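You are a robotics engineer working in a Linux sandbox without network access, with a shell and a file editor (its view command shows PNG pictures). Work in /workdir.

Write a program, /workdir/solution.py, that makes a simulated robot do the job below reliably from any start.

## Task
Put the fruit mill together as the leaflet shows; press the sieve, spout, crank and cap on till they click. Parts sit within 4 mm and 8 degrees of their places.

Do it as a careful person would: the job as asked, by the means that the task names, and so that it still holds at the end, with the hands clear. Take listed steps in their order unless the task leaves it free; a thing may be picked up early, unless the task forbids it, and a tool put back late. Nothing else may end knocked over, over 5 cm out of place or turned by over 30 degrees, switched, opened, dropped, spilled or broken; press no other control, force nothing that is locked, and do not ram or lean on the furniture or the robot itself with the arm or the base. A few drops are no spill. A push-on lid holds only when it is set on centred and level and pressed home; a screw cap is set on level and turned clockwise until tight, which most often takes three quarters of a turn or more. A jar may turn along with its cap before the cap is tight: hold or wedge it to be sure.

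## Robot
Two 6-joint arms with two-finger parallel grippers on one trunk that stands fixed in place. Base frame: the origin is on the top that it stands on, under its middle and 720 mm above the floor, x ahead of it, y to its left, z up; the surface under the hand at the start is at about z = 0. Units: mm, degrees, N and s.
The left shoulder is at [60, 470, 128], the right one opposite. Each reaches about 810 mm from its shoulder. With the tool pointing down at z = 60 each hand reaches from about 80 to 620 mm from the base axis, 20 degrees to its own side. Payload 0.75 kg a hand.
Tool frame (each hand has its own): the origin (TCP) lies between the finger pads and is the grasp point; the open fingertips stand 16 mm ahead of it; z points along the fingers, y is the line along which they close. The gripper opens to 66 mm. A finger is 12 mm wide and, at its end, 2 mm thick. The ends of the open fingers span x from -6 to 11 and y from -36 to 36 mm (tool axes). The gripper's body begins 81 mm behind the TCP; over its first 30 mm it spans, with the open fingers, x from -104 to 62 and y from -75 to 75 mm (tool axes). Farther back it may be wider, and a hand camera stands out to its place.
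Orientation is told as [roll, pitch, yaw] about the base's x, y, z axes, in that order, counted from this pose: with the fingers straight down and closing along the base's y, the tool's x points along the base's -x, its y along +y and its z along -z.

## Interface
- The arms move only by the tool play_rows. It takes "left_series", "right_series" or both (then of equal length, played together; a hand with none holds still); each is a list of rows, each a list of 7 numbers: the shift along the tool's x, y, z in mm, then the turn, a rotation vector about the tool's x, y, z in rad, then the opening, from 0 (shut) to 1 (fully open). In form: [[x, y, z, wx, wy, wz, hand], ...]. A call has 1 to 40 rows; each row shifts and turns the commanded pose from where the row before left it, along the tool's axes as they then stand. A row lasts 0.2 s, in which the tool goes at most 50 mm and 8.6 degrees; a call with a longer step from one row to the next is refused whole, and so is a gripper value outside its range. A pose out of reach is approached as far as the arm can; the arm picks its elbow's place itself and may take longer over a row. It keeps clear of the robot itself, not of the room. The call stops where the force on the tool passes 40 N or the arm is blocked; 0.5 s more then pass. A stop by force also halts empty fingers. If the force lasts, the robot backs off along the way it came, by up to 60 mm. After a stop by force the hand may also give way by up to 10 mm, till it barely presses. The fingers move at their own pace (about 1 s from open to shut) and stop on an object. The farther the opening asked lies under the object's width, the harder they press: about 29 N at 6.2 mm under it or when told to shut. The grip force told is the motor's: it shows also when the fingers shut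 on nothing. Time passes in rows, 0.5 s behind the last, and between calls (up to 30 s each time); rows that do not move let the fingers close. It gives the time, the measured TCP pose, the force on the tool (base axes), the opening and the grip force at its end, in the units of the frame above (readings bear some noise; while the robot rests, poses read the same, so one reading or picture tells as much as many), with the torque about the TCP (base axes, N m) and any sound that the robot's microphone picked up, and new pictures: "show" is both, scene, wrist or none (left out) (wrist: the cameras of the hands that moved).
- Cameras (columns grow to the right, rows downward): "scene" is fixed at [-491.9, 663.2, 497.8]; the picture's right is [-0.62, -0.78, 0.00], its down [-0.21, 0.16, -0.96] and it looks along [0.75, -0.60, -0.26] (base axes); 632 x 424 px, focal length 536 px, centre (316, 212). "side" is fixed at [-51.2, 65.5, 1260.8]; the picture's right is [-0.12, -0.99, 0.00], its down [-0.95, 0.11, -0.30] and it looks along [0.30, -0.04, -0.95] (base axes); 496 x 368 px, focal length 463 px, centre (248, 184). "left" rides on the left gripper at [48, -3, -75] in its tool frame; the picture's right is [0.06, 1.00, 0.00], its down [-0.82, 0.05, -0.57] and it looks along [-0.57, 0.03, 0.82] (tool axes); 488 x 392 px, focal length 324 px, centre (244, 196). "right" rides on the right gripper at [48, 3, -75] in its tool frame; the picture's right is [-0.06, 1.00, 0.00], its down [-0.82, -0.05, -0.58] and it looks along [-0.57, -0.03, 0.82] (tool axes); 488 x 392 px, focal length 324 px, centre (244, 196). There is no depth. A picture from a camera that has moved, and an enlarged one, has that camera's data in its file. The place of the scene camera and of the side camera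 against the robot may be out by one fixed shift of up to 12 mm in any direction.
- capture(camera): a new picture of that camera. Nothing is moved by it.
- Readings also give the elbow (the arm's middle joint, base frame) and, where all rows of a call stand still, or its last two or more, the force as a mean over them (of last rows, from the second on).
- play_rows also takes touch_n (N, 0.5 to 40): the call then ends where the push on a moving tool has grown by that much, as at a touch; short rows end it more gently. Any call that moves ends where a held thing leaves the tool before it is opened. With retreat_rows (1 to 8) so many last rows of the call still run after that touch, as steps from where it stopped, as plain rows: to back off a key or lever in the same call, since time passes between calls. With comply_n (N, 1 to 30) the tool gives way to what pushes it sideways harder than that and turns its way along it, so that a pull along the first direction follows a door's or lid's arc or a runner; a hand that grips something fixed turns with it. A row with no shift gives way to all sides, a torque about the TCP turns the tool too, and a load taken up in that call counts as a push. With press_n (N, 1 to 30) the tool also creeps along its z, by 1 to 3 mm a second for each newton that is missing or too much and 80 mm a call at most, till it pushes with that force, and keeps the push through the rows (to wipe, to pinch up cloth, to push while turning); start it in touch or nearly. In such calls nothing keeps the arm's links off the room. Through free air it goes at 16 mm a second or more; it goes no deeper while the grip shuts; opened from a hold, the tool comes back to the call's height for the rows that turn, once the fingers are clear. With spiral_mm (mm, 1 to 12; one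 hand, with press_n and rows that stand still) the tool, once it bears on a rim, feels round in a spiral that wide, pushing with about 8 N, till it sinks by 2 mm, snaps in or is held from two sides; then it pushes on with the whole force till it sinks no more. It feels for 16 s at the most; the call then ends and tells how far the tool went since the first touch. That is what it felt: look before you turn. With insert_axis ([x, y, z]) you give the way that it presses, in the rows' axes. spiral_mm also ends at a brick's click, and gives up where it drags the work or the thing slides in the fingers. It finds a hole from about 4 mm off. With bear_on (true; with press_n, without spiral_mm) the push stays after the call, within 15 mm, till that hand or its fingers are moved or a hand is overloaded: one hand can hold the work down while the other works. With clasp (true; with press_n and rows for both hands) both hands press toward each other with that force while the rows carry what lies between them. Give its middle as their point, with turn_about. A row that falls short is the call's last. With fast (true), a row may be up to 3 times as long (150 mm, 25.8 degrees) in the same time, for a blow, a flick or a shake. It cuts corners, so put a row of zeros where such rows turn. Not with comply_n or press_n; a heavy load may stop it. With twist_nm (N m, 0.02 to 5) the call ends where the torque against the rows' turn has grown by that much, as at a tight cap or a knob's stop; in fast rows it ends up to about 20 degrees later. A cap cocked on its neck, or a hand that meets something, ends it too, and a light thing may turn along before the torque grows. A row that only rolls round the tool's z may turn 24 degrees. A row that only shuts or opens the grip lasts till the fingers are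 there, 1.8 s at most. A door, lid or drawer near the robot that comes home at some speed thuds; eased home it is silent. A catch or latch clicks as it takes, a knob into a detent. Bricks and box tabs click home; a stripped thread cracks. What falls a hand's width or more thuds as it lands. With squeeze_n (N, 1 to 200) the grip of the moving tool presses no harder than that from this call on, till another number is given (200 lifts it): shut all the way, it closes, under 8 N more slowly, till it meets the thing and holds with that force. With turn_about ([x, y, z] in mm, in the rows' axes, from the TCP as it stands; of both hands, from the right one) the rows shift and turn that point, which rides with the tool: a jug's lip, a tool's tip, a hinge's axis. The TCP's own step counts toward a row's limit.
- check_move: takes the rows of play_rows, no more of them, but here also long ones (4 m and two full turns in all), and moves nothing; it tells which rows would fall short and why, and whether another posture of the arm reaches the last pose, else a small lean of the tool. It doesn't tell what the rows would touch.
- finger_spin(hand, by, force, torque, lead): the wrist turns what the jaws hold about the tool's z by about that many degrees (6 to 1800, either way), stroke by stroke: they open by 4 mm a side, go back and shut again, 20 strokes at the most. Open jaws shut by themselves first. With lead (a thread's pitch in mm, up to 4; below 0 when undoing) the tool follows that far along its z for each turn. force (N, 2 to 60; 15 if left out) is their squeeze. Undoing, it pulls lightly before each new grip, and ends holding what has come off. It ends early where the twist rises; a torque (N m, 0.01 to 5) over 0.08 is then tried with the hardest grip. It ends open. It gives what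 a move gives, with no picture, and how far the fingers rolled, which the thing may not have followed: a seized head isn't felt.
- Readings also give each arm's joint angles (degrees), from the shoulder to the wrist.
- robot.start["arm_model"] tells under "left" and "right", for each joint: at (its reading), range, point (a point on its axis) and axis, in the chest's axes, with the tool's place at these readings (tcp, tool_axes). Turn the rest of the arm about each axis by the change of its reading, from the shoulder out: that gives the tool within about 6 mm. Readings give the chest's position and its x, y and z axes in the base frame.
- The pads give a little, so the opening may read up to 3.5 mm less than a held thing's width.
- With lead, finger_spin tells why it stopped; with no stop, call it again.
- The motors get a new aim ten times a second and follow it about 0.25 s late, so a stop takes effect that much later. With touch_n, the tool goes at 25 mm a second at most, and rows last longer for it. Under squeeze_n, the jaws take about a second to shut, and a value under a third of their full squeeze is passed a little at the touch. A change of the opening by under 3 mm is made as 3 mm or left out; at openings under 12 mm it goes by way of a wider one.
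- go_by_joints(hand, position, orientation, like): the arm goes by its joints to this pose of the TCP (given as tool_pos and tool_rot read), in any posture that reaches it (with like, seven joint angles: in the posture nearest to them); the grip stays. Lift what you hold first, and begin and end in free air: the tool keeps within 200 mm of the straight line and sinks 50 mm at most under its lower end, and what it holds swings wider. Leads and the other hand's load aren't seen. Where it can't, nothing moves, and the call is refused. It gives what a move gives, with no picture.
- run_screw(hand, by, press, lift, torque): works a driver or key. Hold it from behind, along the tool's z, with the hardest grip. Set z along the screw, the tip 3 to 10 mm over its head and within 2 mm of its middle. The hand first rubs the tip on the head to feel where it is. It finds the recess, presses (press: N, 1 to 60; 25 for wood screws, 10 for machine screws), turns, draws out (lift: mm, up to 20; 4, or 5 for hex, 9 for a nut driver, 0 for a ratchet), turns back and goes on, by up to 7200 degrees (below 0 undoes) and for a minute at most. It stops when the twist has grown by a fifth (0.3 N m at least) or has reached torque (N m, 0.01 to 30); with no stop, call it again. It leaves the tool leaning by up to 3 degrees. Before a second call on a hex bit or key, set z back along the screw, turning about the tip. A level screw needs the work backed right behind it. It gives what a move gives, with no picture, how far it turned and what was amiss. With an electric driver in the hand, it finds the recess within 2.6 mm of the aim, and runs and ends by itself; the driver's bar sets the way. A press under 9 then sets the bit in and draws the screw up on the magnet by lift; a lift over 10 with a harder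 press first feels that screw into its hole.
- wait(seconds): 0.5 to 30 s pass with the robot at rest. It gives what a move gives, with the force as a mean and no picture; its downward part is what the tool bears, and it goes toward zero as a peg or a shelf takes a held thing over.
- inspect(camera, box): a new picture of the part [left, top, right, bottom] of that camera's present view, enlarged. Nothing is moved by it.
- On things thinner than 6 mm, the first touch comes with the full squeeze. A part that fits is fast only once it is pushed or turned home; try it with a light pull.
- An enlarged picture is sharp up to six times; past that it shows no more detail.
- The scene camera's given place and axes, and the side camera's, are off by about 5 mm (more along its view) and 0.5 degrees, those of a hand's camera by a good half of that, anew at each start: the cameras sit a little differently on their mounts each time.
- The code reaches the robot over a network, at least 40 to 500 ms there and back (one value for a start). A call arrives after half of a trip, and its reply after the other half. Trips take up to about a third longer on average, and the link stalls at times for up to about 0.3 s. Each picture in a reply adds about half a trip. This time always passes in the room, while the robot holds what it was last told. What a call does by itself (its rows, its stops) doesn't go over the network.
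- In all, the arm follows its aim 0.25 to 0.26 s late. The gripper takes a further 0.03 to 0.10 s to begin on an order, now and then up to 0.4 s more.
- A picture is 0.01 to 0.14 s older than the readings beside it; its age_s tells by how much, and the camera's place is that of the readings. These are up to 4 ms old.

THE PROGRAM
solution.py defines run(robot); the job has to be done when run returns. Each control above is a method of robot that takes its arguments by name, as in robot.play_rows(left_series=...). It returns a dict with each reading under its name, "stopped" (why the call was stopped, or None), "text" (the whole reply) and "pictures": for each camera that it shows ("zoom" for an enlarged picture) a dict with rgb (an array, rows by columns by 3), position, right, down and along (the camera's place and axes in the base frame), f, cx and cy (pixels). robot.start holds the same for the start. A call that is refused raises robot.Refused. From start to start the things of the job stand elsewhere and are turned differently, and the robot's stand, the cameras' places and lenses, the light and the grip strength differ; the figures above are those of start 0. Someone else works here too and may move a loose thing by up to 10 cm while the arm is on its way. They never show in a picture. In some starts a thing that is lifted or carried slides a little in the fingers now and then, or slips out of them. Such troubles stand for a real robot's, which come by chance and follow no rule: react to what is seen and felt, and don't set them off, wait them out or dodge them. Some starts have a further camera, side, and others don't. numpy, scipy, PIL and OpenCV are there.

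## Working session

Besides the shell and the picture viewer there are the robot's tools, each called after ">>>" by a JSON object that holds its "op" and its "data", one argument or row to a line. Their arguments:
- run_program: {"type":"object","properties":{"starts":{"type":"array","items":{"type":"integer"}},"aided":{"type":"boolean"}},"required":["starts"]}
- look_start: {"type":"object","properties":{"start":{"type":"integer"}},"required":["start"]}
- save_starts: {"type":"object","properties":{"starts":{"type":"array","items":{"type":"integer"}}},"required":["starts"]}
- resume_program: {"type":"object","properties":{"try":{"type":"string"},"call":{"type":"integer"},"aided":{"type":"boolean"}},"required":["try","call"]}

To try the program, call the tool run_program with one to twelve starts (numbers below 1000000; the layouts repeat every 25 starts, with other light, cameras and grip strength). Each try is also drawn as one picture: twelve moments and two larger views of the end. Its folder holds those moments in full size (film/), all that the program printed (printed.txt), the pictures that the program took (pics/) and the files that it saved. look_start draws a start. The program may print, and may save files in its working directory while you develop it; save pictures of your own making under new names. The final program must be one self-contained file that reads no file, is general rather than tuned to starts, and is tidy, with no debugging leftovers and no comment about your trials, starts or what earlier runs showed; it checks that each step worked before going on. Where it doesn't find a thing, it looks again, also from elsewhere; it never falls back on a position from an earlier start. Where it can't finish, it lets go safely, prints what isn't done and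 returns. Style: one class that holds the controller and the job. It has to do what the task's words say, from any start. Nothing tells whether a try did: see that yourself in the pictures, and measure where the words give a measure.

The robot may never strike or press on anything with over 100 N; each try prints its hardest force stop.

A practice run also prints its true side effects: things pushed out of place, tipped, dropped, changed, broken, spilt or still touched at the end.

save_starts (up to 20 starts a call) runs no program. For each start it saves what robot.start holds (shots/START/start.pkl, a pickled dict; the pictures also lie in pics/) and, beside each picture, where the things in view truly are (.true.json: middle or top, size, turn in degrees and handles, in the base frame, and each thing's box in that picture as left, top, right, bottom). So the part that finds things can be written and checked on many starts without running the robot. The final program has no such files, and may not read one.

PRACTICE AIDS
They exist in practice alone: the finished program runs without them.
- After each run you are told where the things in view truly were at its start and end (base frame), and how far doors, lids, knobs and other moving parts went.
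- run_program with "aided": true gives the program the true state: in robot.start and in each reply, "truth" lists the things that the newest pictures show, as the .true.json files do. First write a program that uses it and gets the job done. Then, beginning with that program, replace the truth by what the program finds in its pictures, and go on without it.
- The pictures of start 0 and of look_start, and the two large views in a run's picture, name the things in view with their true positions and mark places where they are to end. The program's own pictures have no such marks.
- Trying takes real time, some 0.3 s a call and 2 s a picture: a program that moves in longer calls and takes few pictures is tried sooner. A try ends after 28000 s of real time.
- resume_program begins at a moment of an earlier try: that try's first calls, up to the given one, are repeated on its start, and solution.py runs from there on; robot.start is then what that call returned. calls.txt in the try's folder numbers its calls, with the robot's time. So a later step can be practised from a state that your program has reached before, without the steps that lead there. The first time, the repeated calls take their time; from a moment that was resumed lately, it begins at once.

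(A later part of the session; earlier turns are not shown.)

```bash
cd /workdir; cat src/c_things.py src/d_arm.py
```

```text
# ---------------------------------------------------------------- the things of the job (mm)
# Mill frame: origin on the table under the column, x toward the mouth. A part's z is its axis.
AXIS_HEIGHT = 104.9
BOARD = 7.2
LEVEL = about(EY, 90)
CRADLED = np.array([[0, 0, 1], [-1, 0, 0], [0, -1, 0.0]])


def sleeve(outer, inner, z0, z1, **options):
    return lathe([(inner, z0), (outer, z0), (outer, z1), (inner, z1), (inner, z0)], **options)


def ring_on_board(outer, inner, top, x, y):
    return lathe([(outer + 1, BOARD), (outer, BOARD, 0.5), (outer, top), (inner, top), (inner, BOARD, 0.5),
                  (inner - 1, BOARD)], pose((x, y, 0)))


def patch(xs, ys, z):
    return np.array([(x, y, z) for x in xs for y in ys], float)


def band(radius, zs, count=6):
    return np.array([(radius * np.cos(a), radius * np.sin(a), z) for z in zs
                     for a in np.arange(count) * 2 * np.pi / count])


def make_thing(name, solids, colours, **facts):
    """Colours: for each tint, points inside the thing's outline ('bare' for points outside its wood)."""
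    corners = np.vstack([apply(s.at, band(r, [z], 24)) for s in solids if s.kind == 'lathe' for r, z in s.rz]
                        + [s.points for s in solids if s.kind != 'lathe'])
    middle = (corners.min(0) + corners.max(0)) / 2
    known = dict(shell=solids, T=None, place=None, cradle=None, done=False, halo=len(colours) == 1,
                 round=all(s.kind == 'cord' or (s.kind == 'lathe' and not s.at[:2, 3].any()) for s in solids))
    return Bag(**{**known, **facts}, name=name, solids=solids, colours=colours, corners=corners, middle=middle,
               radius=np.linalg.norm(corners - middle, axis=1).max())


def make_mill():
    solids = [block((-47.8, 202.1), (-55.8, 55.8), (0, BOARD), fillet=1.0),
              block((-32.9, 32.9), (-40, 40), (4.2, 13.1), fillet=0.8, spacing=3.1),
              lathe([(30, 13.1), (23.8, 13.1), (12.6, 39.2, 0), (12.6, 87)]),
              lathe([(5.3, -28.2), (22.9, -28.2), (22.9, 30.7, 0.5), (27.8, 30.7), (27.8, 34.9), (22.9, 34.9, 0.5),
                     (22.9, 52), (18.8, 52), (17.1, 50.3), (17.1, -17.5, 0), (5.3, -17.5, 0), (5.3, -28.2)],
                    pose((0, 0, AXIS_HEIGHT), LEVEL)),
              lathe([(21, 117), (21, 152), (16.6, 152), (16.3, 151.7), (16.3, 129)], pose((8.1, 0, 0))),
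              ring_on_board(35.3, 31.9, 11, 88.1, 0), ring_on_board(27.3, 24.1, 11, 165.2, 0)]
    solids += [lathe([(4.1, 13.1), (4.1, 13.8, 0.5), (0, 13.8)], pose((x, y, 0))) for x in (-24, 24) for y in (-31, 31)]
    steel = np.vstack([patch((-20, 20), (-25, 25), 13), patch([0], [0], 45), patch([0], [0], 70),
                       patch((-15, 10, 35), [0], AXIS_HEIGHT), patch([8], [0], 135)])
    bare = np.vstack([patch(range(-30, 200, 45), (-74, 74), 0), patch([220], (-35, 0, 35), 0)])
    return make_thing('mill', solids, dict(wood=patch(range(50, 200, 28), (-44, 0, 44), BOARD), steel=steel, bare=bare))


def make_rack():
    cradles = [(-42.3, -33.5, -127.5, 15.3, 31.7), (13, 20.8, -127.5, 15.3, 31.7), (-93.5, -84.7, -47.5, 19.4, 17),
               (-18.1, -10.3, -47.5, 13.4, 33.3), (36, 53.6, -47.5, 14.9, 29.7), (-25, -15.4, 27.5, 13, 34.2),
               (-34.9, -25.1, 107.5, 12.1, 33.9), (73.2, 82.8, 112.3, 12.2, 33.8), (27.1, 63, 47.4, 12.1, 34.1),
               (-81, -70.8, 42.5, 18.9, 18.2)]
    solids = [block((-105, 105), (-152.5, 152.5), (0, BOARD), fillet=1.0, spacing=5.3)]
    solids += [block((x0, x1), (y - half, y + half), (5, top), weight=0.5, spacing=3.3)
               for x0, x1, y, half, top in cradles]
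    wood = np.vstack([patch((-90, -30, 30, 90), (-92, 0, 140), BOARD), patch((-90, 10, 90), (75,), BOARD)])
    bare = np.vstack([patch((-122, 122), (-120, -60, 0, 60, 120), 0), patch((-70, 0, 70), (-172, 172), 0)])
    return make_thing('rack', solids, dict(wood=wood, bare=bare, white=patch((-30, 0, 30, 60), [-127.5], 40),
                                           red=patch((42, 56), [-47.5], 40), steel=patch((-80, -50), [-47.5], 40)))


def make_holder():
    solids = [block((-44.8, 44.8), (-79.6, 79.6), (0, BOARD), fillet=1.0),
              ring_on_board(22, 16.3, 21.4, 0, 35.5), ring_on_board(17, 12, 21.4, 0, -50)]
    bare = np.vstack([patch((-60, 60), (-60, 0, 60), 0), patch((-25, 25), (-95, 95), 0)])
    return make_thing('holder', solids, dict(wood=patch((-32, 0, 32), (-68, -22, 10, 68), BOARD), bare=bare))


def make_leaflet():
    sheet = hull([(x + back, y, z) for x, z in ((-96.8, 4.8), (54.4, 265)) for y in (-210.6, 210.6)
                  for back in (0, 1.5)], spacing=7.3)
    stand = hull([(x, y, z) for x, z in ((-99, 0), (55, 267), (98, 0)) for y in (-211, 211)])
    white = np.vstack([patch([-96.8 + 151.2 * t], np.linspace(-203, 203, 8), 4.8 + 260.2 * t) for t in (0.02, 0.25, 0.5)])
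    dull = np.vstack([patch([-115], np.linspace(-200, 200, 6), 0), patch([-85], (-232, 232), 0)])
    return make_thing('leaflet', [sheet], dict(white=white, dull=dull), shell=[stand])


def make_parts():
    """The parts in the leaflet's order, with their places on the mill and in the rack."""
    def upright(x, z):
        return pose((x, 0, z))

    def on_axis(x):
        return pose((x, 0, AXIS_HEIGHT), LEVEL)

    def in_rack(x, y):
        return pose((x, y, 40), CRADLED)

    z = np.linspace(6.2, 131.5, 260)
    turn, r = 2 * np.pi * (z - 11.4) / 12.09, np.interp(z, (70.9, 137.5), (14.85, 4.7))
    shaft = [(0, -49.2), (3.9, -49.2, 0), (4.9, -48.2), (4.9, 0), (16.7, 0)]
    return [
        make_thing('bowl', [lathe([(0, 0), (28.7, 0, 0.5), (31.4, 9.7, 0), (40.8, 30, 0), (42, 48.4), (38.7, 48.4),
                                   (38.3, 30, 0), (27.1, 9.7, 0), (27.1, 4.2, 0.5), (0, 4.2)])],
                   dict(blue=np.vstack([band(22, [6]), band(36, [42])])), place=upright(88.1, BOARD)),
        make_thing('cup', [lathe([(0, 0), (20.8, 0, 0.5), (26, 51.1), (22.7, 51.1), (19.4, 2.8, 0.5), (0, 2.8)])],
                   dict(yellow=band(18, (6, 45))), place=upright(165.2, BOARD)),
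        make_thing('auger', [lathe(shaft + [(16.7, 5.1), (12.6, 5.1, 0), (12.6, 74.2, 0), (5, 137.5), (0, 137.5)]),
                             cord(np.c_[r * np.cos(turn), r * np.sin(turn), z], 2.0, 0.6)],
                   dict(white=band(7, (5, 40, 75, 110), 3)), place=on_axis(-17.5), cradle=in_rack(-46.1, -127.5),
                   shell=[lathe(shaft + [(16.7, 72), (6, 137.5), (0, 137.5)])]),
        make_thing('seal', [sleeve(27.8, 24.3, 0, 5.9)], dict(rust=band(26, [3], 14)), place=on_axis(34.9),
                   cradle=in_rack(-78.1, 42.5)),
        make_thing('sieve', [lathe([(24.9, 0), (27.9, 0), (27.9, 13.8), (21.5, 13.8, 0.5), (13.1, 72.8, 0.5),
                                    (15.9, 72.8), (15.9, 76), (12.5, 76, 0.5), (12.5, 88.4), (5.1, 88.4), (5.1, 76, 0),
                                    (17.6, 10.7), (24.9, 10.7, 0.5), (24.9, 0)])],
                   dict(steel=band(9, (7, 30, 55, 80), 3)), place=on_axis(41.2), cradle=in_rack(-95.4, -47.5)),
        make_thing('spout', [lathe([(13, 0), (15.6, 0), (15.6, 21.9, 0.4), (11.7, 36), (9.1, 36), (13, 21.9, 0), (13, 0)])],
                   dict(red=band(10, (5, 28), 4)), place=on_axis(117.2), cradle=in_rack(31.9, -47.5)),
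        make_thing('collar', [sleeve(11.7, 6.4, 0, 12.2)], dict(brass=band(8.5, [6])), place=on_axis(-40.4),
                   cradle=in_rack(-26.2, 27.5)),
        make_thing('crank', [sleeve(11, 5.4, 0, 14.1), block((8, 66.7), (-6.8, 6.8), (1, 7), fillet=0.5, spacing=2.7),
                             lathe([(0, -48.3), (7.8, -48.3, 0.6), (10.8, -45.3, 0.6), (10.8, -1.4, 0.6), (7.8, 1.6, 0.6),
                                    (0, 1.6)], pose((65.2, 0, 0)))],
                   dict(brown=band(4, (-38, -24, -10), 3) + 65.2 * EX, steel=patch((0, 20, 40), [0], 4)),
                   place=on_axis(-54.5), cradle=in_rack(71.2, 112.4)),
        make_thing('cap', [lathe([(0, 0), (8.7, 0, 0.6), (10.6, 1.9, 0.6), (10.6, 17.8), (5.3, 17.8), (5.3, 5, 0), (0, 5)])],
                   dict(black=band(6, (5, 13), 4)), place=on_axis(-72.3), cradle=in_rack(-38.9, 107.5)),
        make_thing('hopper', [lathe([(12.5, 0), (15.4, 0), (15.4, 20.4, 0.5), (21, 20.4), (21, 21.2, 0), (47.2, 58.1, 0.5),
                                     (47.2, 74.4), (43.6, 74.4), (43.6, 58.5, 0.4), (18.2, 24, 0.4), (12.5, 24), (12.5, 0)])],
                   dict(white=np.vstack([band(28, [42]), band(41, [68])])), place=upright(8.1, 131.6)),
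        make_thing('pusher', [lathe([(0, 0), (10.6, 0), (10.6, 18, 0.3), (17.5, 18, 0.5), (17.5, 23.3, 0.7), (7.2, 23.3, 0.3),
                                     (7.2, 78.8, 0.3), (12.7, 82.5, 0.5), (12.7, 94.1, 0.5), (9.6, 97.4, 0.5), (0, 97.4)])],
                   dict(red=np.vstack([band(6, (8, 21, 88), 3), band(0, (35, 50, 65), 1)])), place=upright(8.1, 137.3)),
    ]


# ---------------------------------------------------------------- distances, for keeping clear
def distance_to(solid, points):
    """The signed distance of points from a solid (a little short near a hull's corners)."""
    P = apply(solid.back, points)
    if solid.kind == 'hull':
        return (P @ solid.planes[:, :3].T + solid.planes[:, 3]).max(1)
    r, z = np.hypot(P[:, 0], P[:, 1]), P[:, 2]
    (r0, z0), (dr, dz) = solid.rz[:-1].T[:, :, None], np.diff(solid.rz, axis=0).T[:, :, None]
    t = (((r - r0) * dr + (z - z0) * dz) / (dr * dr + dz * dz)).clip(0, 1)
    distance = np.hypot(r - r0 - t * dr, z - z0 - t * dz).min(0)
    t = (z - z0) / np.where(dz == 0, 1e-9, dz)
    inside = (((z > z0) != (z > z0 + dz)) & (r0 + t * dr > r)).sum(0) % 2 == 1
    return np.where(inside, -distance, distance)


def gaps(balls, bodies, most=40.0, table=True):
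    """The free distance between each ball (x, y, z, radius) and the table or the bodies."""
    flat = balls.reshape(-1, 4)
    free = np.minimum(flat[:, 2] - flat[:, 3] if table else np.full(len(flat), np.inf), most)
    for solids, T in bodies:
        centres = apply(T, [s.centre for s in solids])
        middle = centres.mean(0)
        extent = max(norm(c - middle) + s.radius for c, s in zip(centres, solids))
        close = np.flatnonzero(np.linalg.norm(flat[:, :3] - middle, axis=1) - flat[:, 3] < extent + most)
        P, radius = apply(inverse(T), flat[close, :3]), flat[close, 3]
        for solid in solids:
            near = np.flatnonzero(np.linalg.norm(P - solid.centre, axis=1) - radius - solid.radius < free[close])
            if len(near):
                free[close[near]] = np.minimum(free[close[near]], distance_to(solid, P[near]) - radius[near])
    return free.reshape(balls.shape[:-1])


def footing(thing, places):
    """How far inside a thing's board each of the places lies."""
    P, board = apply(inverse(thing.T), places), thing.solids[0].points
    return np.minimum(P - board.min(0), board.max(0) - P)[:, :2].min(1)


def moved(T, balls):
    """Balls carried by one pose or by a stack of them."""
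    centres = balls[:, :3] @ np.swapaxes(T[..., :3, :3], -1, -2) + T[..., None, :3, 3]
    return np.concatenate([centres, np.broadcast_to(balls[:, 3:], centres.shape[:-1] + (1,))], -1)


def balls_of(thing):
    """Small balls spread over a thing's skin."""
    cells = {}
    for solid in thing.shell:
        if solid.kind == 'lathe':
            rz = np.vstack([np.linspace(a, b, int(norm(b - a) / 8) + 2) for a, b in zip(solid.rz[:-1], solid.rz[1:])])
            points = apply(solid.at, np.vstack([band(max(r - 3, 0), [z], int(r * 0.6) + 1) for r, z in rz]))
        else:
            points = solid.rims[:, :3]
        cells.update({tuple((p // 7).astype(int)): p for p in points})
    return np.c_[list(cells.values()), np.full(len(cells), 3.0)]


def resting_turns(part):
    """For each way in which a part can lie on the table, upright first, its turns."""
    corners = part.corners - balls_of(part)[:, :3].mean(0)
    planes = ConvexHull(corners).equations
    ways = []
    for normal, height in zip(planes[:, :3], -planes[:, 3]):
        tipped = (band(np.tan(np.radians(20)), [1], 8) @ swing(EZ, normal).T)
        if (planes[:, :3] @ normal * height + planes[:, 3]).max() < 0.05 and (corners @ unit(tipped).T).max(0).min() > 0.99 * height:
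            down = vec(np.hypot(*normal[:2]), 0, normal[2]) if part.round else normal
            if all(angle(down, other) > 10 for other in ways):
                ways.append(down)
    return [[about(EZ, yaw) @ swing(down, -EZ) for yaw in ([0] if part.round and abs(down[2]) > 0.99 else range(0, 360, 15))]
            for down in sorted(ways, key=lambda down: down[2])]


# ---------------------------------------------------------------- the arms (lengths in mm, joints in rad)
SIDES = ('right', 'left')
DOWN = np.diag([-1.0, 1, -1])
FLANGE = np.array([[0, 0, 1], [0, 1, 0], [-1, 0, 0.0]])
UPPER_ARM, FOREARM, HAND = vec(60, 0, 300), 300.0, 199.7
RANGES = dict(right=np.radians([[-62, -100, 20, -168, 10, -168], [76, 66, 174, 168, 123, 168]]),
              left=np.radians([[-76, -100, 20, -168, 10, -168], [62, 66, 174, 168, 123, 168]]))
FINGERTIP = vec(3, 0, 16)
WIDEST = 66.0
SLACK = np.radians([0.05, 0.8, 0.4, 0.05, 0.1, 0])  # how far friction keeps each joint behind its command
STIFFNESS = vec(2.3, 2.8, 4.5, 0.8, 1.5, 0.4) * np.degrees(1000)  # N mm / rad
SHAKE = np.radians([0, 0, 0, 0, 0, 1.5])  # a flick of the wrist makes the motors take up a small change of aim


def turned(axis, a):
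    c, s = np.cos(a), np.sin(a)
    i, j = (axis + 1) % 3, (axis + 2) % 3
    R = np.zeros(np.shape(a) + (3, 3))
    R[..., axis, axis], R[..., i, i], R[..., j, j], R[..., j, i], R[..., i, j] = 1, c, c, s, -s
    return R


def chain(shoulder, q):
    """The tool's pose, and a point and the direction of each joint's axis. q may be a stack."""
    q = np.moveaxis(np.asarray(q, float), -1, 0)
    R1 = turned(2, q[0])
    R2 = R1 @ turned(1, q[1])
    R3 = R2 @ turned(1, q[2] - np.pi / 2)
    R5 = R3 @ turned(0, q[3]) @ turned(1, q[4])
    elbow = shoulder + R2 @ UPPER_ARM
    wrist = elbow + FOREARM * R3[..., 0]
    T = np.zeros(q.shape[1:] + (4, 4))
    T[..., :3, :3], T[..., :3, 3], T[..., 3, 3] = R5 @ turned(0, q[5]) @ FLANGE, wrist + HAND * R5[..., 0], 1
    base = shoulder + 0 * elbow
    return (T, np.stack([base, base, elbow, wrist, wrist, wrist], -2),
            np.stack([R1[..., 2], R1[..., 1], R1[..., 1], R3[..., 0], R5[..., 1], R5[..., 0]], -2))


def joints_for(shoulder, T):
    """The joint angles for a pose or a stack of poses; the arm is stretched where it can't reach."""
    w = T[..., :3, 3] - HAND * T[..., :3, 2] - shoulder
    a, b, crook = norm(UPPER_ARM), FOREARM, np.arctan2(UPPER_ARM[0], UPPER_ARM[2])
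    d = np.linalg.norm(w, axis=-1).clip(10, a + b - 1e-3)
    q0 = np.arctan2(w[..., 1], w[..., 0])
    q1 = np.arctan2(np.hypot(w[..., 0], w[..., 1]), w[..., 2]) - np.arccos((a * a + d * d - b * b) / (2 * a * d)) - crook
    q2 = np.pi - np.arccos((a * a + b * b - d * d) / (2 * a * b)) + crook
    W = np.swapaxes(turned(2, q0) @ turned(1, q1 + q2 - np.pi / 2), -1, -2) @ T[..., :3, :3] @ FLANGE.T
    return np.stack([q0, q1, q2, np.arctan2(W[..., 1, 0], -W[..., 2, 0]), np.arccos(W[..., 0, 0].clip(-1, 1)),
                     np.arctan2(W[..., 0, 1], W[..., 0, 2])], -1)


def jacobian(shoulder, q, point):
    """The shift of a point on the tool, and the tool's turn, for each joint."""
    _, points, axes = chain(shoulder, q)
    return np.c_[cross(axes, point - points), axes].T


def ease(arm, q):
    """How far the joints are from their limits, in degrees."""
    lowest, highest = RANGES[arm.side]
    return np.degrees(np.minimum(q - lowest, highest - q).min(-1))


def heading(yaw, tilt=0.0):
    """The tool's axes with the camera facing yaw, the fingers tilted that way from straight down."""
    return about(EZ, yaw) @ about(EY, -tilt) @ DOWN


def read_pose(reply, side):
    R = Rotation.from_euler('xyz', reply[side + '_tool_rot'], degrees=True).as_matrix()
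    return pose(reply[side + '_tool_pos'], R @ DOWN)


def between(A, B, share):
    step = nudge_between(A, B, A[:3, 3])
    return nudge(step * share, A[:3, 3]) @ A


def finger_hull(gap, sign, sections, swell=0.0, **options):
    """Sections: z, the two ends in x, and the inner and outer face from where the fingertip lies."""
    tip = gap / 2 - 1.3 * (1 - gap / WIDEST)
    return hull([(x, sign * (tip + y), z + swell) for z, x0, x1, y0, y1 in sections
                 for x in (x0 - swell, x1 + swell) for y in (y0 - swell, y1 + swell)], **options)


FINGER_END = [(16, -1.8, 8.2, 0.3, 1.9), (-28, -18.3, 16.9, 5.1, 22.8)]
FINGER_ROOT = [FINGER_END[1], (-40, -27, 27, 6, 27), (-52, -27, 27, 7, 27), (-72, -20, 20, 7, 27)]


def hand_balls(gap):
    """Balls that fill the gripper, in the tool frame."""
    sections = np.array(FINGER_END + FINGER_ROOT[1:])[::-1]
    balls = []
    for z in (15.2, 13.3, 11, 8, 4.5, 0, -5, -11, -18, -26, -35, -46, -60):
        x0, x1, y0, y1 = (np.interp(z, sections[:, 0], column) for column in sections.T[1:])
        r = (y1 - y0) / 2
        for x in np.linspace(x0 + r, x1 - r, 4 if z > -6 else 3):
            balls += [(x, sign * (gap / 2 + y0 + r - 0.3), z, r) for sign in (1, -1)]
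    balls += [(x, y, -86, 14) for x in (-8, 8) for y in range(-64, 65, 16)]
    balls += [(53, 0, -83, 11), (35, 0, -86, 6), (-10, 0, -115, 30), (-100, 0, -114, 27), (-78, 0, -121, 27),
              (-52, 0, -124, 16), (0, 0, -155, 36), (0, 0, -200, 40)]
    return np.array(balls, float)


def arm_balls(shoulder, q, carried):
    """Balls that fill the arm's links and what rides on the tool."""
    T, points, _ = chain(shoulder, q)
    base, elbow, wrist = (points[..., k, None, :] for k in (0, 2, 3))
    links = np.concatenate([base + (elbow - base) * np.linspace(0.7, 1, 3)[:, None],
                            elbow + (wrist - elbow) * np.linspace(0.15, 0.85, 6)[:, None]], -2)
    return np.concatenate([moved(T, carried), np.concatenate([links, 0 * links[..., :1] + 38], -1)], -2)


def make_arm(side, start):
    aim = read_pose(start, side)
    shoulder = np.add(start['chest position'], start['arm_model'][side]['point'][1])
    return Bag(side=side, shoulder=shoulder, aim=aim, q=joints_for(shoulder, aim), opening=1.0, gap=WIDEST,
               mount=inverse(aim) @ make_view(start['pictures'][side]).T, error=np.zeros(12),
               expected=np.zeros(12), spread=np.r_[np.radians([1.5, 1.5, 1.5, 4, 4, 4]), [3] * 3, [0.006] * 3],
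               lag=np.zeros(6), force=np.zeros(3), load=None, grip=None, grasp=None, plan=None, refuge=None, sure=True,
               shunned=[], adrift=False)


def tool_pose(arm, q=None):
    """Where the tool truly is, as far as known. The first six errors are those of the joints' readings."""
    return chain(arm.shoulder, (arm.q if q is None else q) + arm.error[:6])[0]


def camera_pose(arm, q):
    """The last six errors are those of the camera's mount, about the fingertips."""
    return tool_pose(arm, q) @ nudge(arm.error[6:], FINGERTIP) @ arm.mount


def readings_for(arm, T):
    return joints_for(arm.shoulder, T) - arm.error[:6]


def drag(arm, T, way):
    """The force that the joints' friction sets against a shift of the tool."""
    return abs(readings_for(arm, shifted(T, way)) - readings_for(arm, T)) @ (SLACK * STIFFNESS)


def calibrate(arms, sightings, mill):
    """Fits the arms' errors to what the hand cameras saw of the mill; returns the mill's pose."""
    spread = np.concatenate([arms[side].spread for side in SIDES])
    for _ in range(6):
        away = np.concatenate([arms[side].error - arms[side].expected for side in SIDES])
        H, pull = np.diag(np.r_[spread ** -2, 1e-6, 1e-6, 1e-2]), np.r_[-away / spread ** 2, 0, 0, 0]
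        for seen in sightings:
            arm, first = arms[seen.side], 12 * SIDES.index(seen.side)
            pivot, tool = apply(mill, seen.pivot), tool_pose(arm, seen.q)
            miss = nudge_between(mill, camera_pose(arm, seen.q) @ seen.relative, pivot)
            J = np.zeros((6, 27))
            J[:, first:first + 6] = jacobian(arm.shoulder, seen.q + arm.error[:6], pivot)
            J[:3, first + 6:first + 9] = tool[:3, :3]
            J[:, first + 9:first + 12] = np.c_[cross(tool[:3, :3].T, pivot - apply(tool, FINGERTIP)), tool[:3, :3].T].T
            J[:, 24:] = -np.c_[np.r_[EX, 0 * EZ], np.r_[EY, 0 * EZ], np.r_[np.cross(EZ, pivot - mill[:3, 3]), EZ]]
            W = seen.weight / (1 + miss @ seen.weight @ miss / 25)
            H += J.T @ W @ J
            pull -= J.T @ W @ miss
        step = np.linalg.solve(H, pull)
        for k, side in enumerate(SIDES):
            arms[side].error = arms[side].error + step[12 * k:12 * k + 12]
        mill = nudge(np.r_[step[24:26], 0, 0, 0, step[26]], mill[:3, 3]) @ mill
    return mill


def place_view(arm, view):
    """Gives a hand camera's view the pose that the arm's present errors imply, and marks the fingers in it."""
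    view.T = camera_pose(arm, view.q)
    view.hand = [([finger_hull(view.gap, sign, sections, 0.5, weight=0) for sign in (1, -1)
                   for sections in (FINGER_END, FINGER_ROOT)], tool_pose(arm, view.q))]
    mask = np.zeros(view.rgb.shape[:2], np.uint8)
    for solid in view.hand[0][0]:
        uv = project(view, apply(view.hand[0][1], solid.points))[0]
        cv2.fillConvexPoly(mask, cv2.convexHull(uv.clip(-9999, 9999).round().astype(np.int32)), 1)
    view.mask = cv2.dilate(mask, np.ones((5, 5), np.uint8)) > 0


def find_fingers(arm, views):
    """Measures where the camera sits against the open fingers."""
    solids = [finger_hull(WIDEST, sign, FINGER_END, spacing=1.13) for sign in (1, -1)]
    plain = [Bag(**{**vars(view), 'T': arm.mount, 'mask': None, 'hand': [], 'maps': {}}) for view in views]
    found = match(plain, Bag(solids=solids), np.eye(4), stiffness(4, 0.02), reach=28, scales=(0.95, 1, 1.05), pivot=FINGERTIP)
    if found.score > 0.25:
        arm.error[6:9] = arm.expected[6:9] = FINGERTIP - found.pivot
        arm.spread[6:9] = (0.3, 0.3, 0.5)
    return found.score


def sighting(arm, view, found):
    """What a view tells of the mill's pose against its camera, allowing for play in the arm."""
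    lever = np.eye(6)
    lever[:3, 3:] = cross(np.eye(3), found.pivot - view.T[:3, 3]).T
    doubt = np.linalg.inv(found.H / 4 + stiffness(50, 10)) + lever @ np.linalg.inv(stiffness(0.6, 0.12)) @ lever.T
    return Bag(side=arm.side, q=view.q, relative=inverse(view.T) @ found.T, pivot=apply(inverse(found.T), found.pivot),
               weight=np.linalg.inv(doubt))
```

```bash
cd /workdir; cat src/e_plans.py
```

```text
# ---------------------------------------------------------------- how each part is held and put on
HOVER, LIFT = 55.0, 55.0
SETBACKS = 10


def make_grasp(point, along, across, width, depth, cost, short=0.0):
    """Depth: how far the fingertips reach past the point of contact. Short: how far from its seat the part is let go."""
    R, contact = np.c_[np.cross(across, along), across, along], vec(3.2, 0, 16 - depth)
    return Bag(T=pose(point - R @ contact, R), contact=contact, width=width, cost=cost, short=short, soft=False)


def round_grasps(sense, radius, z, width, tilts, depths, cost=0.0):
    """Grasps across a round part, or of its wall. Tilt 0 is square to its axis, 90 along the way that it goes on."""
    grasps = []
    for tilt in tilts:
        along = -EX * np.cos(np.radians(tilt)) + sense * EZ * np.sin(np.radians(tilt))
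        for across in (EY, -EY):
            blind = tilt < 60 and np.cross(across, along)[2] * sense > 0
            grasps += [make_grasp(vec(0, radius, z), along, across, width, depth,
                                  cost + abs(tilt - tilts[0]) / 8 + 8 * blind + (depths[0] - depth) / 2) for depth in depths]
    return grasps


def soft_grasps(grasps):
    """Light grasps by the fingers' leading corners; they squash the part till something is put through it."""
    return [Bag(**{**vars(g), 'soft': True, 'T': shifted(g.T, 3 * g.T[:3, 0] * np.sign(g.T[2, 0]))}) for g in grasps]


def turned_grasps(grasps, angles):
    """The grasps turned about the part's axis by each of the angles, the first being best."""
    return [Bag(**{**vars(g), 'T': pose(R=about(EZ, a)) @ g.T, 'cost': g.cost + abs(a - angles[0]) / 30})
            for g in grasps for a in angles]


def face_grasps(point, along, width, leans, depth, short):
    """Grasps that close along the part's axis."""
    return [make_grasp(vec(*point), about(EZ, lean) @ along, across, width, depth, 4 * (np.cross(across, along)[0] > 0), short)
            for lean in leans for across in (EZ, -EZ)]


def make_methods():
    """For each part: the sense along its z in which it goes on, how far from its seat it meets narrow places,
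    what it goes onto, and how it is carried (grasps), pushed home (holds) and turned over (rescues)."""
    def method(sense, gates, base, grasps, **rest):
        return {**dict(sense=sense, gates=gates, base=base, grasps=grasps, holds=grasps, rescues=[], run=gates[0] + 25, aside=0,
                       leeway=3.0, keyed=False, clicks=False, clicked=False, presses=0, last=None, relaid=False,
                       steps=0, setbacks=0, pushes=0, beyond=1.0), **rest}

    slants, steep = (30, 40, 20, 50, 10), (90, 70, 110, 50, 130)
    across = soft_grasps(round_grasps(-1, 0, 3, 55.6, slants, [4]))
    return dict(
        bowl=method(-1, [4], 'mill', round_grasps(-1, 40.1, 39.5, 3.2, steep, [9]), run=20, aside=28),
        cup=method(-1, [4], 'mill', round_grasps(-1, 0, 40, 49.8, (90, 70, 50, 30), [8])
                   + round_grasps(-1, 23.6, 42, 3.2, steep, [9], 3)),
        auger=method(-1, [118.7, 69.5, 49.2], 'mill', round_grasps(-1, 0, 82, 29, slants, [8]), beyond=3.5, leeway=7),
        seal=method(-1, [17.1], 'mill', across,
                    holds=across + face_grasps((26, 0, 3), -EX, 5.9, [0], 2, 8), run=105, leeway=11),
        sieve=method(-1, [10.8], 'mill', round_grasps(-1, 0, 25, 39.8, slants, [8, 5]), clicks=True, run=100),
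        spout=method(-1, [12.4], 'sieve', round_grasps(-1, 0, 12, 31.2, slants, [6, 4]), clicks=True),
        collar=method(1, [38.5], 'auger', round_grasps(1, 0, 5, 23.4, slants + (0, -10), [5, 3.5, 2.5, 1.5]), leeway=4),
        crank=method(1, [26.3], 'auger', face_grasps((23, 0, 4), EY, 6, (0, -15, 15, -30, 30), 5, 1.5), clicks=True, keyed=True,
                     holds=turned_grasps(round_grasps(1, 0, 6, 22, slants, [5, 2.5]), (180, 160, 200, 140, 220))),
        cap=method(1, [12.2], 'auger', round_grasps(1, 0, 8, 21.2, (15, 25, 5, 35, -5, -15, 50), [5, 3.5, 2.5]), clicks=True),
        hopper=method(-1, [20.4], 'mill', round_grasps(-1, 45.4, 67, 3.6, steep, [7.5])),
        pusher=method(-1, [68], 'hopper', round_grasps(-1, 0, 88, 24.6, (90, 70, 50, 30), [6]), leeway=6))


def make_fixtures(arms, rack):
    """Room taken up by the robot's mast and bases, and by the other kit that stands left of the rack."""
    solids = [block((-250, 50), (-70, 35), (0, 900))]
    for arm in arms.values():
        solids.append(lathe([(0, 0), (112, 0), (112, 25), (98, 45), (98, 190), (0, 190)], pose(arm.shoulder * (1, 1, 0))))
    edge = 200 if rack.T is None else apply(rack.T, rack.corners)[:, 1].max() + 35
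    solids += [block((170, 760), (edge, 900), (0, 125)), block((190, 760), (edge + 190, 900), (0, 215)),
               hull([(x, y, z) for x, z in ((520, 0), (660, 270), (760, 0)) for y in (edge + 20, 900)])]
    return [([solid], np.eye(4)) for solid in solids]


def shifted(T, shift):
    T = np.array(T)
    T[..., :3, 3] += shift
    return T


def backed(T, distance):
    return shifted(T, -distance * T[..., :3, 2])


def rolled(T, degrees):
    """The pose turned about its own z by each of the angles."""
    turns = np.tile(np.eye(4), (len(degrees), 1, 1))
    turns[:, :3, :3] = turned(2, np.radians(degrees))
    return T @ turns


def joint_path(arm, a, b, pace=1.0):
    """Evenly spaced postures after a, up to b, close enough together for one row each."""
    T = chain(arm.shoulder, a + (b - a) * np.linspace(0, 1, 9)[:, None])[0]
    shift = np.linalg.norm(np.diff(T[:, :3, 3], axis=0), axis=1).max()
    turn = np.degrees(np.linalg.norm(rotvec(np.swapaxes(T[:-1, :3, :3], 1, 2) @ T[1:, :3, :3]), axis=1)).max()
    count = int(max(8 * shift / 30, 8 * turn / 6, np.degrees(abs(b - a).max()) / 6) / pace) + 1
    return a + (b - a) * (np.arange(count)[:, None] + 1) / count


def riding(arm, gap=None):
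    """Balls that fill the hand and its load."""
    balls = hand_balls(arm.gap if gap is None else gap)
    return balls if arm.load is None else np.vstack([balls, moved(arm.grip, arm.load.balls)])


def clearance(arm, q, balls, bodies, most=40.0):
    """The least free distance round the arm in each of the postures."""
    return gaps(arm_balls(arm.shoulder, q + arm.error[:6], balls), bodies, most).min(-1)


def find_route(arm, goal, bodies, random):
    """Postures that lead to the goal with room to spare, or None."""
    balls = riding(arm)
    ends = np.array([arm.q, goal])
    room = clearance(arm, ends, balls, bodies)
    tips = tool_pose(arm, ends)

    def trial(stops):
        stops = [arm.q] + stops + [goal]
        path = np.vstack([joint_path(arm, a, b) for a, b in zip(stops, stops[1:])])
        gone = np.linalg.norm(tool_pose(arm, path)[:, None, :3, 3] - tips[:, :3, 3], axis=2)
        free = clearance(arm, path, balls, bodies)
        need = np.minimum((room - 3 + 0.2 * np.maximum(gone - 30, 0)).min(1), 30)
        return (free - need).min() if (free > np.minimum(need, 12) - 3).all() else -np.inf, path

    def raised(T, height):
        q = readings_for(arm, shifted(T, EZ * max(height - T[2, 3], 30)))
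        return q.clip(*RANGES[arm.side])

    def tucked(q):
        return np.r_[q[0], np.radians([-18, 92]), 0.3 * q[3], np.radians(92), q[5]]

    best = trial([])
    high = [[raised(T, height) for T in tips] for height in (0, 220, 300)]
    ways = [stops for a, b in high for stops in ([a], [b], [a, b])]
    ways += [[a, tucked(arm.q), tucked(goal), b] for a, b in high]
    for k in range(60):
        if best[0] >= -k / 4:
            break
        if k >= len(ways):
            a, b = high[k % 3]
            via = tucked(arm.q + (goal - arm.q) * random.uniform(-0.2, 1.2, 6)) + random.normal(0, 0.25, 6)
            ways.append([a, via.clip(*RANGES[arm.side]), b])
        best = max(best, trial(ways[k]), key=lambda t: t[0])
    return best[1] if np.isfinite(best[0]) else None


def strain(arm, q):
    """A cost for postures near the joints' limits, with the wrist nearly straight, or like one that gave trouble."""
    return (np.maximum(8 - ease(arm, q), 0) + np.maximum(30 - np.degrees(q[..., 4]), 0) / 2
            + np.maximum(50 - np.degrees(q[..., 2]), 0) / 3) / 2 + sum(4 * (abs(q - s).max(-1) < 0.4) for s in arm.shunned)


def judge(arm, stations):
    """The cost of each case, for stations given as (stack of tool poses, balls, bodies, least free distance)."""
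    postures = [readings_for(arm, T) for T, _, _, _ in stations]
    cost = np.max([np.where(ease(arm, q) > 1, strain(arm, q), np.inf) for q in postures], 0)
    cramped = np.zeros(len(cost))
    for q, (_, balls, bodies, least) in zip(postures, stations):
        alive = np.flatnonzero(np.isfinite(cost))
        if len(alive):
            wanted = 3 + abs(least)
            spare = clearance(arm, q[alive], balls, bodies, least + wanted) - least
            cost[alive[spare < 0]] = np.inf
            cramped[alive] += (1 - spare / wanted) ** 2
    return cost + 4 * cramped


def turns_of(part, T):
    """The poses that a part's symmetry makes the same as T; the first has its x up, if it can."""
    if not part.round and part.name != 'auger':
        return T[None]
    x = np.cross(np.cross(T[:3, 2], EZ if abs(T[2, 2]) < 0.95 else EX), T[:3, 2])
    level = pose(T[:3, 3], np.c_[unit(x), np.cross(T[:3, 2], unit(x)), T[:3, 2]])
    return rolled(level, np.arange(0, 360, 10))


def slant(T):
    """How far the fingers are from pointing down, in degrees."""
    return np.degrees(np.arccos(np.clip(-T[..., 2, 2], -1, 1)))


def opened(grasp, room):
    return min(grasp.width + 2 * room, WIDEST)


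def best_pick(arm, part, T, grasp, bodies, lift=LIFT):
    """The cost and the tool's pose of the best way to take the part, resting at T, with this grasp."""
    G = turns_of(part, T) @ grasp.T
    wide, shut = hand_balls(opened(grasp, 9)), hand_balls(grasp.width)
    every = bodies + [(part.shell, T)]
    cost = judge(arm, [(G, shut, bodies, 0), (G, wide, every, 0.5), (backed(G, 20), wide, every, 1),
                       (backed(G, HOVER), wide, every, 5)] + [(shifted(G, lift * EZ), shut, bodies, 5)] * (lift > 0))
    cost += slant(G) / 20 + abs(G[:, 2, 1]) * 6
    return cost.min(), G[cost.argmin()]


def best_put(arm, part, grasp, berth, bodies, loose, carried=True):
    """The cost and the tool's pose of the best way to bring the part into the berth."""
    swings = np.arange(-90, 91, 15) if part.keyed and grasp.short else np.zeros(1)
    seats = rolled(berth.T, swings) if part.keyed else turns_of(part, berth.T)
    S = shifted(seats @ grasp.T, -grasp.short * berth.way)
    wide, shut = hand_balls(opened(grasp, 3.5)), hand_balls(grasp.width)
    load = np.vstack([shut, moved(inverse(grasp.T), part.balls)])
    way_in = [(S, load, loose, -3.5), (shifted(S, -berth.way * part.gates[0]), shut, bodies, 0.5),
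              (shifted(S, berth.entry + grasp.short * berth.way), load, bodies, 3)]
    cost = judge(arm, [(S, shut, bodies, -0.5), (S, wide, bodies, 0), (backed(S, HOVER), wide, bodies, 5)] + way_in * carried)
    cost += slant(S) / 20 + abs(S[:, 2, 1]) * 6 + abs(swings) / 15
    if part.clicks and not grasp.short:
        cost += np.maximum(drag(arm, S, berth.way) - 8, 0) / 3
    camera = S @ arm.mount
    cost += 8 * (1 - dots(camera[:, :3, 2], unit(berth.landmark - camera[:, :3, 3])))
    return cost.min(), S[cost.argmin()]


def vantages(arm, point, distance, bodies):
    """Postures from which the hand's camera sees a point from that far, beside the fingers and from different sides."""
    T = np.array([pose(R=heading(yaw, tilt)) for yaw in range(0, 360, 15) for tilt in (0, 15, 30, -15)])
    T[:, :3, 3] = point - T[:, :3, :3] @ (arm.mount[:3, 3] + distance * vec(-0.34, 0, 0.94))
    cost = judge(arm, [(T, hand_balls(WIDEST), bodies, 20)]) + slant(T) / 15
    return [readings_for(arm, T[k]) for k in peaks(-cost, T[:, :3, 0], 1.0, 4)]
```

```bash
cd /workdir; cat src/f_job.py
```

```text
class Trouble(Exception):
    """A step that did not go as it should."""


# Lookouts: bearing and distance from the shoulder, height, the fingers' tilt and the camera's turn.
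HOME = (0, 240, 330, 0, 0)
LOOKOUTS = dict(
    right=[HOME, (0, 360, 330, 0, 0), (5, 330, 320, 0, 120), (50, 380, 320, 0, 130), (65, 390, 330, 0, 0),
           (35, 360, 330, 0, 0), (40, 380, 320, 0, -130), (72, 330, 320, 0, 110), (72, 240, 330, 0, 0),
           (66, 170, 270, -8, 45), (45, 170, 270, -18, 0), (55, 240, 330, 0, 0), (25, 240, 330, 0, 0), (0, 170, 270, -18, 0)],
    left=[HOME, (-45, 400, 330, 5, 0), (-65, 470, 330, 10, 0), (-72, 400, 330, 20, 0)])


class Assembler:
    """Puts the fruit mill together."""

    def __init__(self, robot):
        self.robot = robot
        self.arms = {side: make_arm(side, robot.start) for side in SIDES}
        self.mill, self.rack = make_mill(), make_rack()
        self.parts = make_parts()
        self.things = {t.name: t for t in [self.mill, make_leaflet(), self.rack, make_holder()] + self.parts}
        for part, method in zip(self.parts, make_methods().values()):
            end = part.corners[:, 2].max() if method['sense'] > 0 else part.corners[:, 2].min()
            vars(part).update(method, balls=balls_of(part), lead=end * EZ)
        self.fixtures = make_fixtures(self.arms, self.rack)
        self.sightings, self.tones, self.sounds = [], {}, []
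        self.random = np.random.default_rng(0)

    def bodies(self, *left_out):
        """The known things as obstacles."""
        return [(t.shell, t.T) for t in self.things.values() if t.T is not None and t.name not in left_out] + self.fixtures

    def screens(self, *left_out):
        """The known things as what may hide another."""
        return [(t.shell, t.T) for t in self.things.values() if t.T is not None and t.name not in left_out]

    # ------------------------------------------------------------ moving
    def note(self, reply):
        for arm in self.arms.values():
            arm.q = joints_for(arm.shoulder, read_pose(reply, arm.side))
            arm.gap, arm.force = reply[arm.side + '_finger_gap'], np.array(reply[arm.side + '_ft_force'], float)
        self.reply = reply
        self.sounds += re.findall('snap|pop', ' '.join(re.findall('heard:.*', reply['text'])))
        return reply

    def play(self, arm, commands, **options):
        """Sends joint commands as rows; tells whether they all ran."""
        poses = chain(arm.shoulder, np.array(commands))[0]
        for first in range(0, len(poses), 40):
            rows = []
            for T in poses[first:first + 40]:
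                step = inverse(arm.aim) @ T
                count = int(max(norm(step[:3, 3]) / 45, norm(rotvec(step[:3, :3])) / 0.14)) + 1
                for target in [between(arm.aim, T, (k + 1) / count) for k in range(count)]:
                    step = inverse(arm.aim) @ target
                    rows.append([float(x) for x in np.r_[step[:3, 3], rotvec(step[:3, :3]), arm.opening]])
                    arm.aim = target
            for k in range(0, len(rows), 40):
                reply = self.note(self.robot.play_rows(**{arm.side + '_series': rows[k:k + 40]}, show='none', **options))
                if reply['stopped'] or 'out of reach' in reply['text']:
                    arm.aim, arm.adrift = read_pose(reply, arm.side), True
                    return False
        return True

    def command(self, arm, commands, firm=True, **options):
        """Firm: a stop on the way is a trouble."""
        arm.sure = self.play(arm, commands, **options)
        if firm and not arm.sure:
            raise Trouble(f'the {arm.side} arm was stopped: {self.reply["stopped"]}')

    def follow(self, arm, path, shake=False, firm=True, **options):
        """Leads the readings along the postures, commanding each joint ahead by its friction."""
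        path = np.array(path)
        steps = np.diff(np.vstack([arm.q, path]), axis=0)
        ways = np.clip(steps / np.radians(0.02), -1, 1)
        for k in np.flatnonzero(~steps.any(1)):
            ways[k] = ways[k - 1]
        commands = list(path + arm.lag + ways * SLACK)
        self.command(arm, commands + [commands[-1] + shake * SHAKE, commands[-1]], firm, **options)

    def press(self, arm, T, way, forces):
        """Pushes toward a pose with each of the forces in turn, till something is heard; then lets up.

        Each joint is wound up by its share. The dip before each step makes the motors take up so small a change."""
        for force in forces:
            goal = readings_for(arm, shifted(T, way * ((tool_pose(arm)[:3, 3] - T[:3, 3]) @ way)))
            wind = jacobian(arm.shoulder, goal, self.focus(arm))[:3].T @ way / STIFFNESS
            slack = np.clip((readings_for(arm, shifted(T, way)) - readings_for(arm, T)) / np.radians(0.05), -1, 1) * SLACK
            self.command(arm, [goal + arm.lag + slack + f * wind for f in (force - 6, force, force)], False)
            if self.sounds or not arm.sure:
                break
        if arm.sure:
            self.command(arm, [arm.q + arm.lag + force * wind / 2, arm.q + arm.lag], False)

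    def focus(self, arm):
        """The point of the tool or its load that matters most."""
        T = chain(arm.shoulder, arm.q)[0]
        return apply(T, FINGERTIP) if arm.load is None else apply(T @ arm.grip, arm.load.lead)

    def offset(self, arm, goal):
        return jacobian(arm.shoulder, arm.q, self.focus(arm))[:3] @ (goal - arm.q)

    def arrive(self, arm, path, gain=1.0):
        """Follows a path through free air and learns from its end how far the joints sag."""
        self.follow(arm, path, True)
        arm.lag = (arm.lag + gain * (path[-1] - arm.q)).clip(-0.045, 0.045)

    def restate(self, arm):
        """Rows add up from the last command, which a stop or a limit may have changed; this names it outright."""
        arm.lag = arm.lag.clip(-0.012, 0.012) * (0, 1, 1, 0, 0, 0)
        T = chain(arm.shoulder, arm.q + arm.lag)[0]
        orientation = Rotation.from_matrix(T[:3, :3] @ DOWN).as_euler('xyz', degrees=True)
        try:
            self.note(self.robot.go_by_joints(hand=arm.side, position=T[:3, 3].tolist(), orientation=orientation.tolist(),
                                              like=list(self.reply[arm.side + '_joint angles'])))
        except self.robot.Refused:
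            return
        arm.aim, arm.adrift = T, False

    def travel(self, arm, goal):
        """Goes to a posture round whatever is in the way."""
        for other in self.arms.values():
            if other is not arm and abs(other.q - self.lookout(other, HOME)).max() > 0.2:
                self.travel_alone(other, self.lookout(other, HOME))
        self.travel_alone(arm, goal)

    def travel_alone(self, arm, goal):
        if arm.adrift or abs(arm.lag[0]) > 0.018 or abs(arm.lag).max() > 0.035:
            self.restate(arm)
        path = find_route(arm, goal, self.bodies(), self.random)
        if path is None:
            raise Trouble(f'no free way for the {arm.side} arm')
        before = path[-2] if len(path) > 1 else arm.q
        self.arrive(arm, list(path[:-1]) + [before + share * (goal - before) for share in (0.6, 0.9, 1)])

    def straight(self, arm, T, pace):
        """Postures on the straight way to a pose."""
        start = tool_pose(arm)
        count = int(max(norm(T[:3, 3] - start[:3, 3]) / pace, norm(rotvec(T[:3, :3] @ start[:3, :3].T)) / 0.05)) + 1
        path = readings_for(arm, np.array([between(start, T, (k + 1) / count) for k in range(count)]))
        if ease(arm, path).min() < -1:
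            raise Trouble(f'a pose is beyond the {arm.side} arm')
        return list(path)

    def line(self, arm, T, pace=6.0):
        self.follow(arm, self.straight(arm, T, pace))

    def approach(self, arm, T, way, tolerance, tries=5):
        """Comes up to a pose, always from the same side so that friction acts alike; gives how far off it ends."""
        goal, start = readings_for(arm, T), shifted(T, -7 * way)
        lead = goal - readings_for(arm, start)
        lead[1:3] = np.copysign(np.maximum(abs(lead[1:3]), 0.008), lead[1:3])
        for k in range(tries):
            path = self.straight(arm, start, 4)[:-1] + [goal - share * lead for share in (1, 1, 1, 0.7, 0.4, 0.15, 0)]
            self.arrive(arm, path, 0.5 if k else 0.9)
            if norm(self.offset(arm, goal)) < tolerance:
                break
        return norm(self.offset(arm, goal))

    def set_grip(self, arm, gap, **options):
        arm.opening = float(np.clip(gap / WIDEST, 0, 1))
        self.play(arm, [joints_for(arm.shoulder, arm.aim)] * 6, **options)

    # ------------------------------------------------------------ looking
    def lookout(self, arm, place):
        bearing, distance, height, tilt, turn = place
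        p = arm.shoulder * (1, 1, 0) + about(EZ, bearing) @ vec(distance, 0, height)
        return joints_for(arm.shoulder, pose(p, heading(bearing + turn, tilt)))

    def look(self, arm):
        view = make_view(self.robot.capture(camera=arm.side)['pictures'][arm.side])
        view.side, view.gap, view.tone = arm.side, arm.gap, self.tones.get(arm.side)
        arm.q = view.q = joints_for(arm.shoulder, view.T @ inverse(arm.mount))
        place_view(arm, view)
        return view

    def look_round(self, arm, places):
        views = []
        for place in places:
            self.travel(arm, self.lookout(arm, place))
            views.append(self.look(arm))
        return views

    def sight_mill(self, view, reach):
        """Refines the arm's errors by one more view of the mill; gives the mill's pose as this view has it."""
        arm = self.arms[view.side]
        place_view(arm, view)
        found = match([view], self.mill, self.mill.T, stiffness(30, 5), self.screens('mill'), reach,
                      (-6, -3, 0, 3, 6), (0.96, 1, 1.04))
        if found.score > 0.22 and found.points > 200:
            self.sightings.append(sighting(arm, view, found))
            self.mill.T = calibrate(self.arms, self.sightings, self.mill.T)
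            return True
        return False

    def find_mill(self, views):
        arm, turns = self.arms[views[0].side], [about(EZ, yaw) for yaw in range(0, 360, 10)]
        fits = [(match([view], self.mill, T, stiffness(40, 8), (), 36, (-8, -4, 0, 4, 8), (0.95, 1, 1.05)), view)
                for T in candidates(views, self.mill, turns, floor_grid((130, 560), (-560, 100), 12), 8, (), False)
                for view in best_views(views, self.mill, T, 2)]
        found, view = max(fits, key=lambda fit: fit[0].score * min(fit[0].points, 400))
        if found.score > 0.22:
            self.sightings.append(sighting(arm, view, found))
            level = pose(found.T[:3, 3] * (1, 1, 0), swing(found.T[:3, 2], EZ) @ found.T[:3, :3])
            self.mill.T = calibrate(self.arms, self.sightings, level)

    def calibrate_arm(self, arm, views):
        find_fingers(arm, views[:5])
        for view in views:
            place_view(arm, view)
        self.tones[arm.side] = table_tone(views, floor_grid((50, 500), (-600, 400), 15))
        for view in views:
            view.tone = self.tones[arm.side]
        if self.mill.T is None:
            self.find_mill(views)
        if self.mill.T is None:
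            raise Trouble('the mill was not found')
        for reach in (40, 12):
            for view in best_views(views, self.mill, self.mill.T, 8):
                self.sightings = [s for s in self.sightings if s.q is not view.q or len(self.sightings) == 1]
                self.sight_mill(view, reach)
        for view in views:
            place_view(arm, view)

    def search(self, views, thing, ways, places, count):
        """The best fit of a thing that rests in one of the ways (lists of turns) at one of the places, or None."""
        others, best = self.screens(thing.name), None
        for turns in ways:
            for T in candidates(views, thing, turns, places, count, others):
                near = best_views(views, thing, T, 3, others)
                found = match(near, thing, T, stiffness((15, 15, 4), (2, 2, 10)), others, 14, (0,) if thing.round else (-5, 0, 5))
                found.colour = colour_score(near, thing, found.T[:3, :3], found.T[None, :3, 3])[0]
                if found.score > 0.15 and (best is None or found.score * found.colour > best.score * best.colour):
                    best = found
                if best and best.score > 0.45 and best.colour > 0.35:
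                    return best
        return best if best and best.colour > 0.2 else None

    def grounded(self, places, *left_out):
        """The places at the height of the board or the vessel's floor that lies there."""
        places = np.array(places)
        for thing in self.things.values():
            if thing.T is not None and thing.name not in left_out:
                if thing.name in ('mill', 'rack', 'holder'):
                    places[footing(thing, places) > 0, 2] = BOARD
                elif thing.name in ('bowl', 'cup') and thing.T[2, 2] > 0.95:
                    places[np.linalg.norm((places - thing.T[:3, 3])[:, :2], axis=1) < 0.55 * thing.radius, 2] = thing.T[2, 3] + 4
        return places

    def find(self, views, thing, places):
        """The best fit of a thing that rests at one of the places, or None."""
        if thing.place is not None:
            return self.search(views, thing, resting_turns(thing), self.grounded(places, thing.name), 3)
        for board in (self.mill, self.rack):
            if board.T is not None and board is not thing:
                places = places[footing(board, places) < -40]
        return self.search(views, thing, [[about(EZ, yaw) for yaw in range(0, 360, 8)]], places, 3)

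    def survey(self):
        """Learns the arms' errors and where everything stands."""
        right, left = self.arms['right'], self.arms['left']
        for arm in (left, right):
            self.arrive(arm, joint_path(arm, arm.q, self.lookout(arm, HOME)))
        views = self.look_round(right, LOOKOUTS['right'])
        self.calibrate_arm(right, views)
        table = floor_grid((-40, 720), (-640, 260), 8)
        for name in ('leaflet', 'rack', 'holder', 'bowl', 'cup', 'hopper', 'pusher'):
            found = self.find(views, self.things[name], table[table[:, 1] < (260 if name == 'rack' else 0)])
            self.things[name].T = found and found.T
        if self.rack.T is None:
            raise Trouble('the rack was not found')
        for part in self.parts:
            if part.cradle is not None:
                part.T = self.rack.T @ part.cradle
        self.sight_rack(best_views(views, self.rack, self.rack.T, 4), 8, apply(self.rack.T, self.rack.middle))
        self.fixtures = make_fixtures(self.arms, self.rack)
        self.calibrate_arm(left, self.look_round(left, LOOKOUTS['left']))
```

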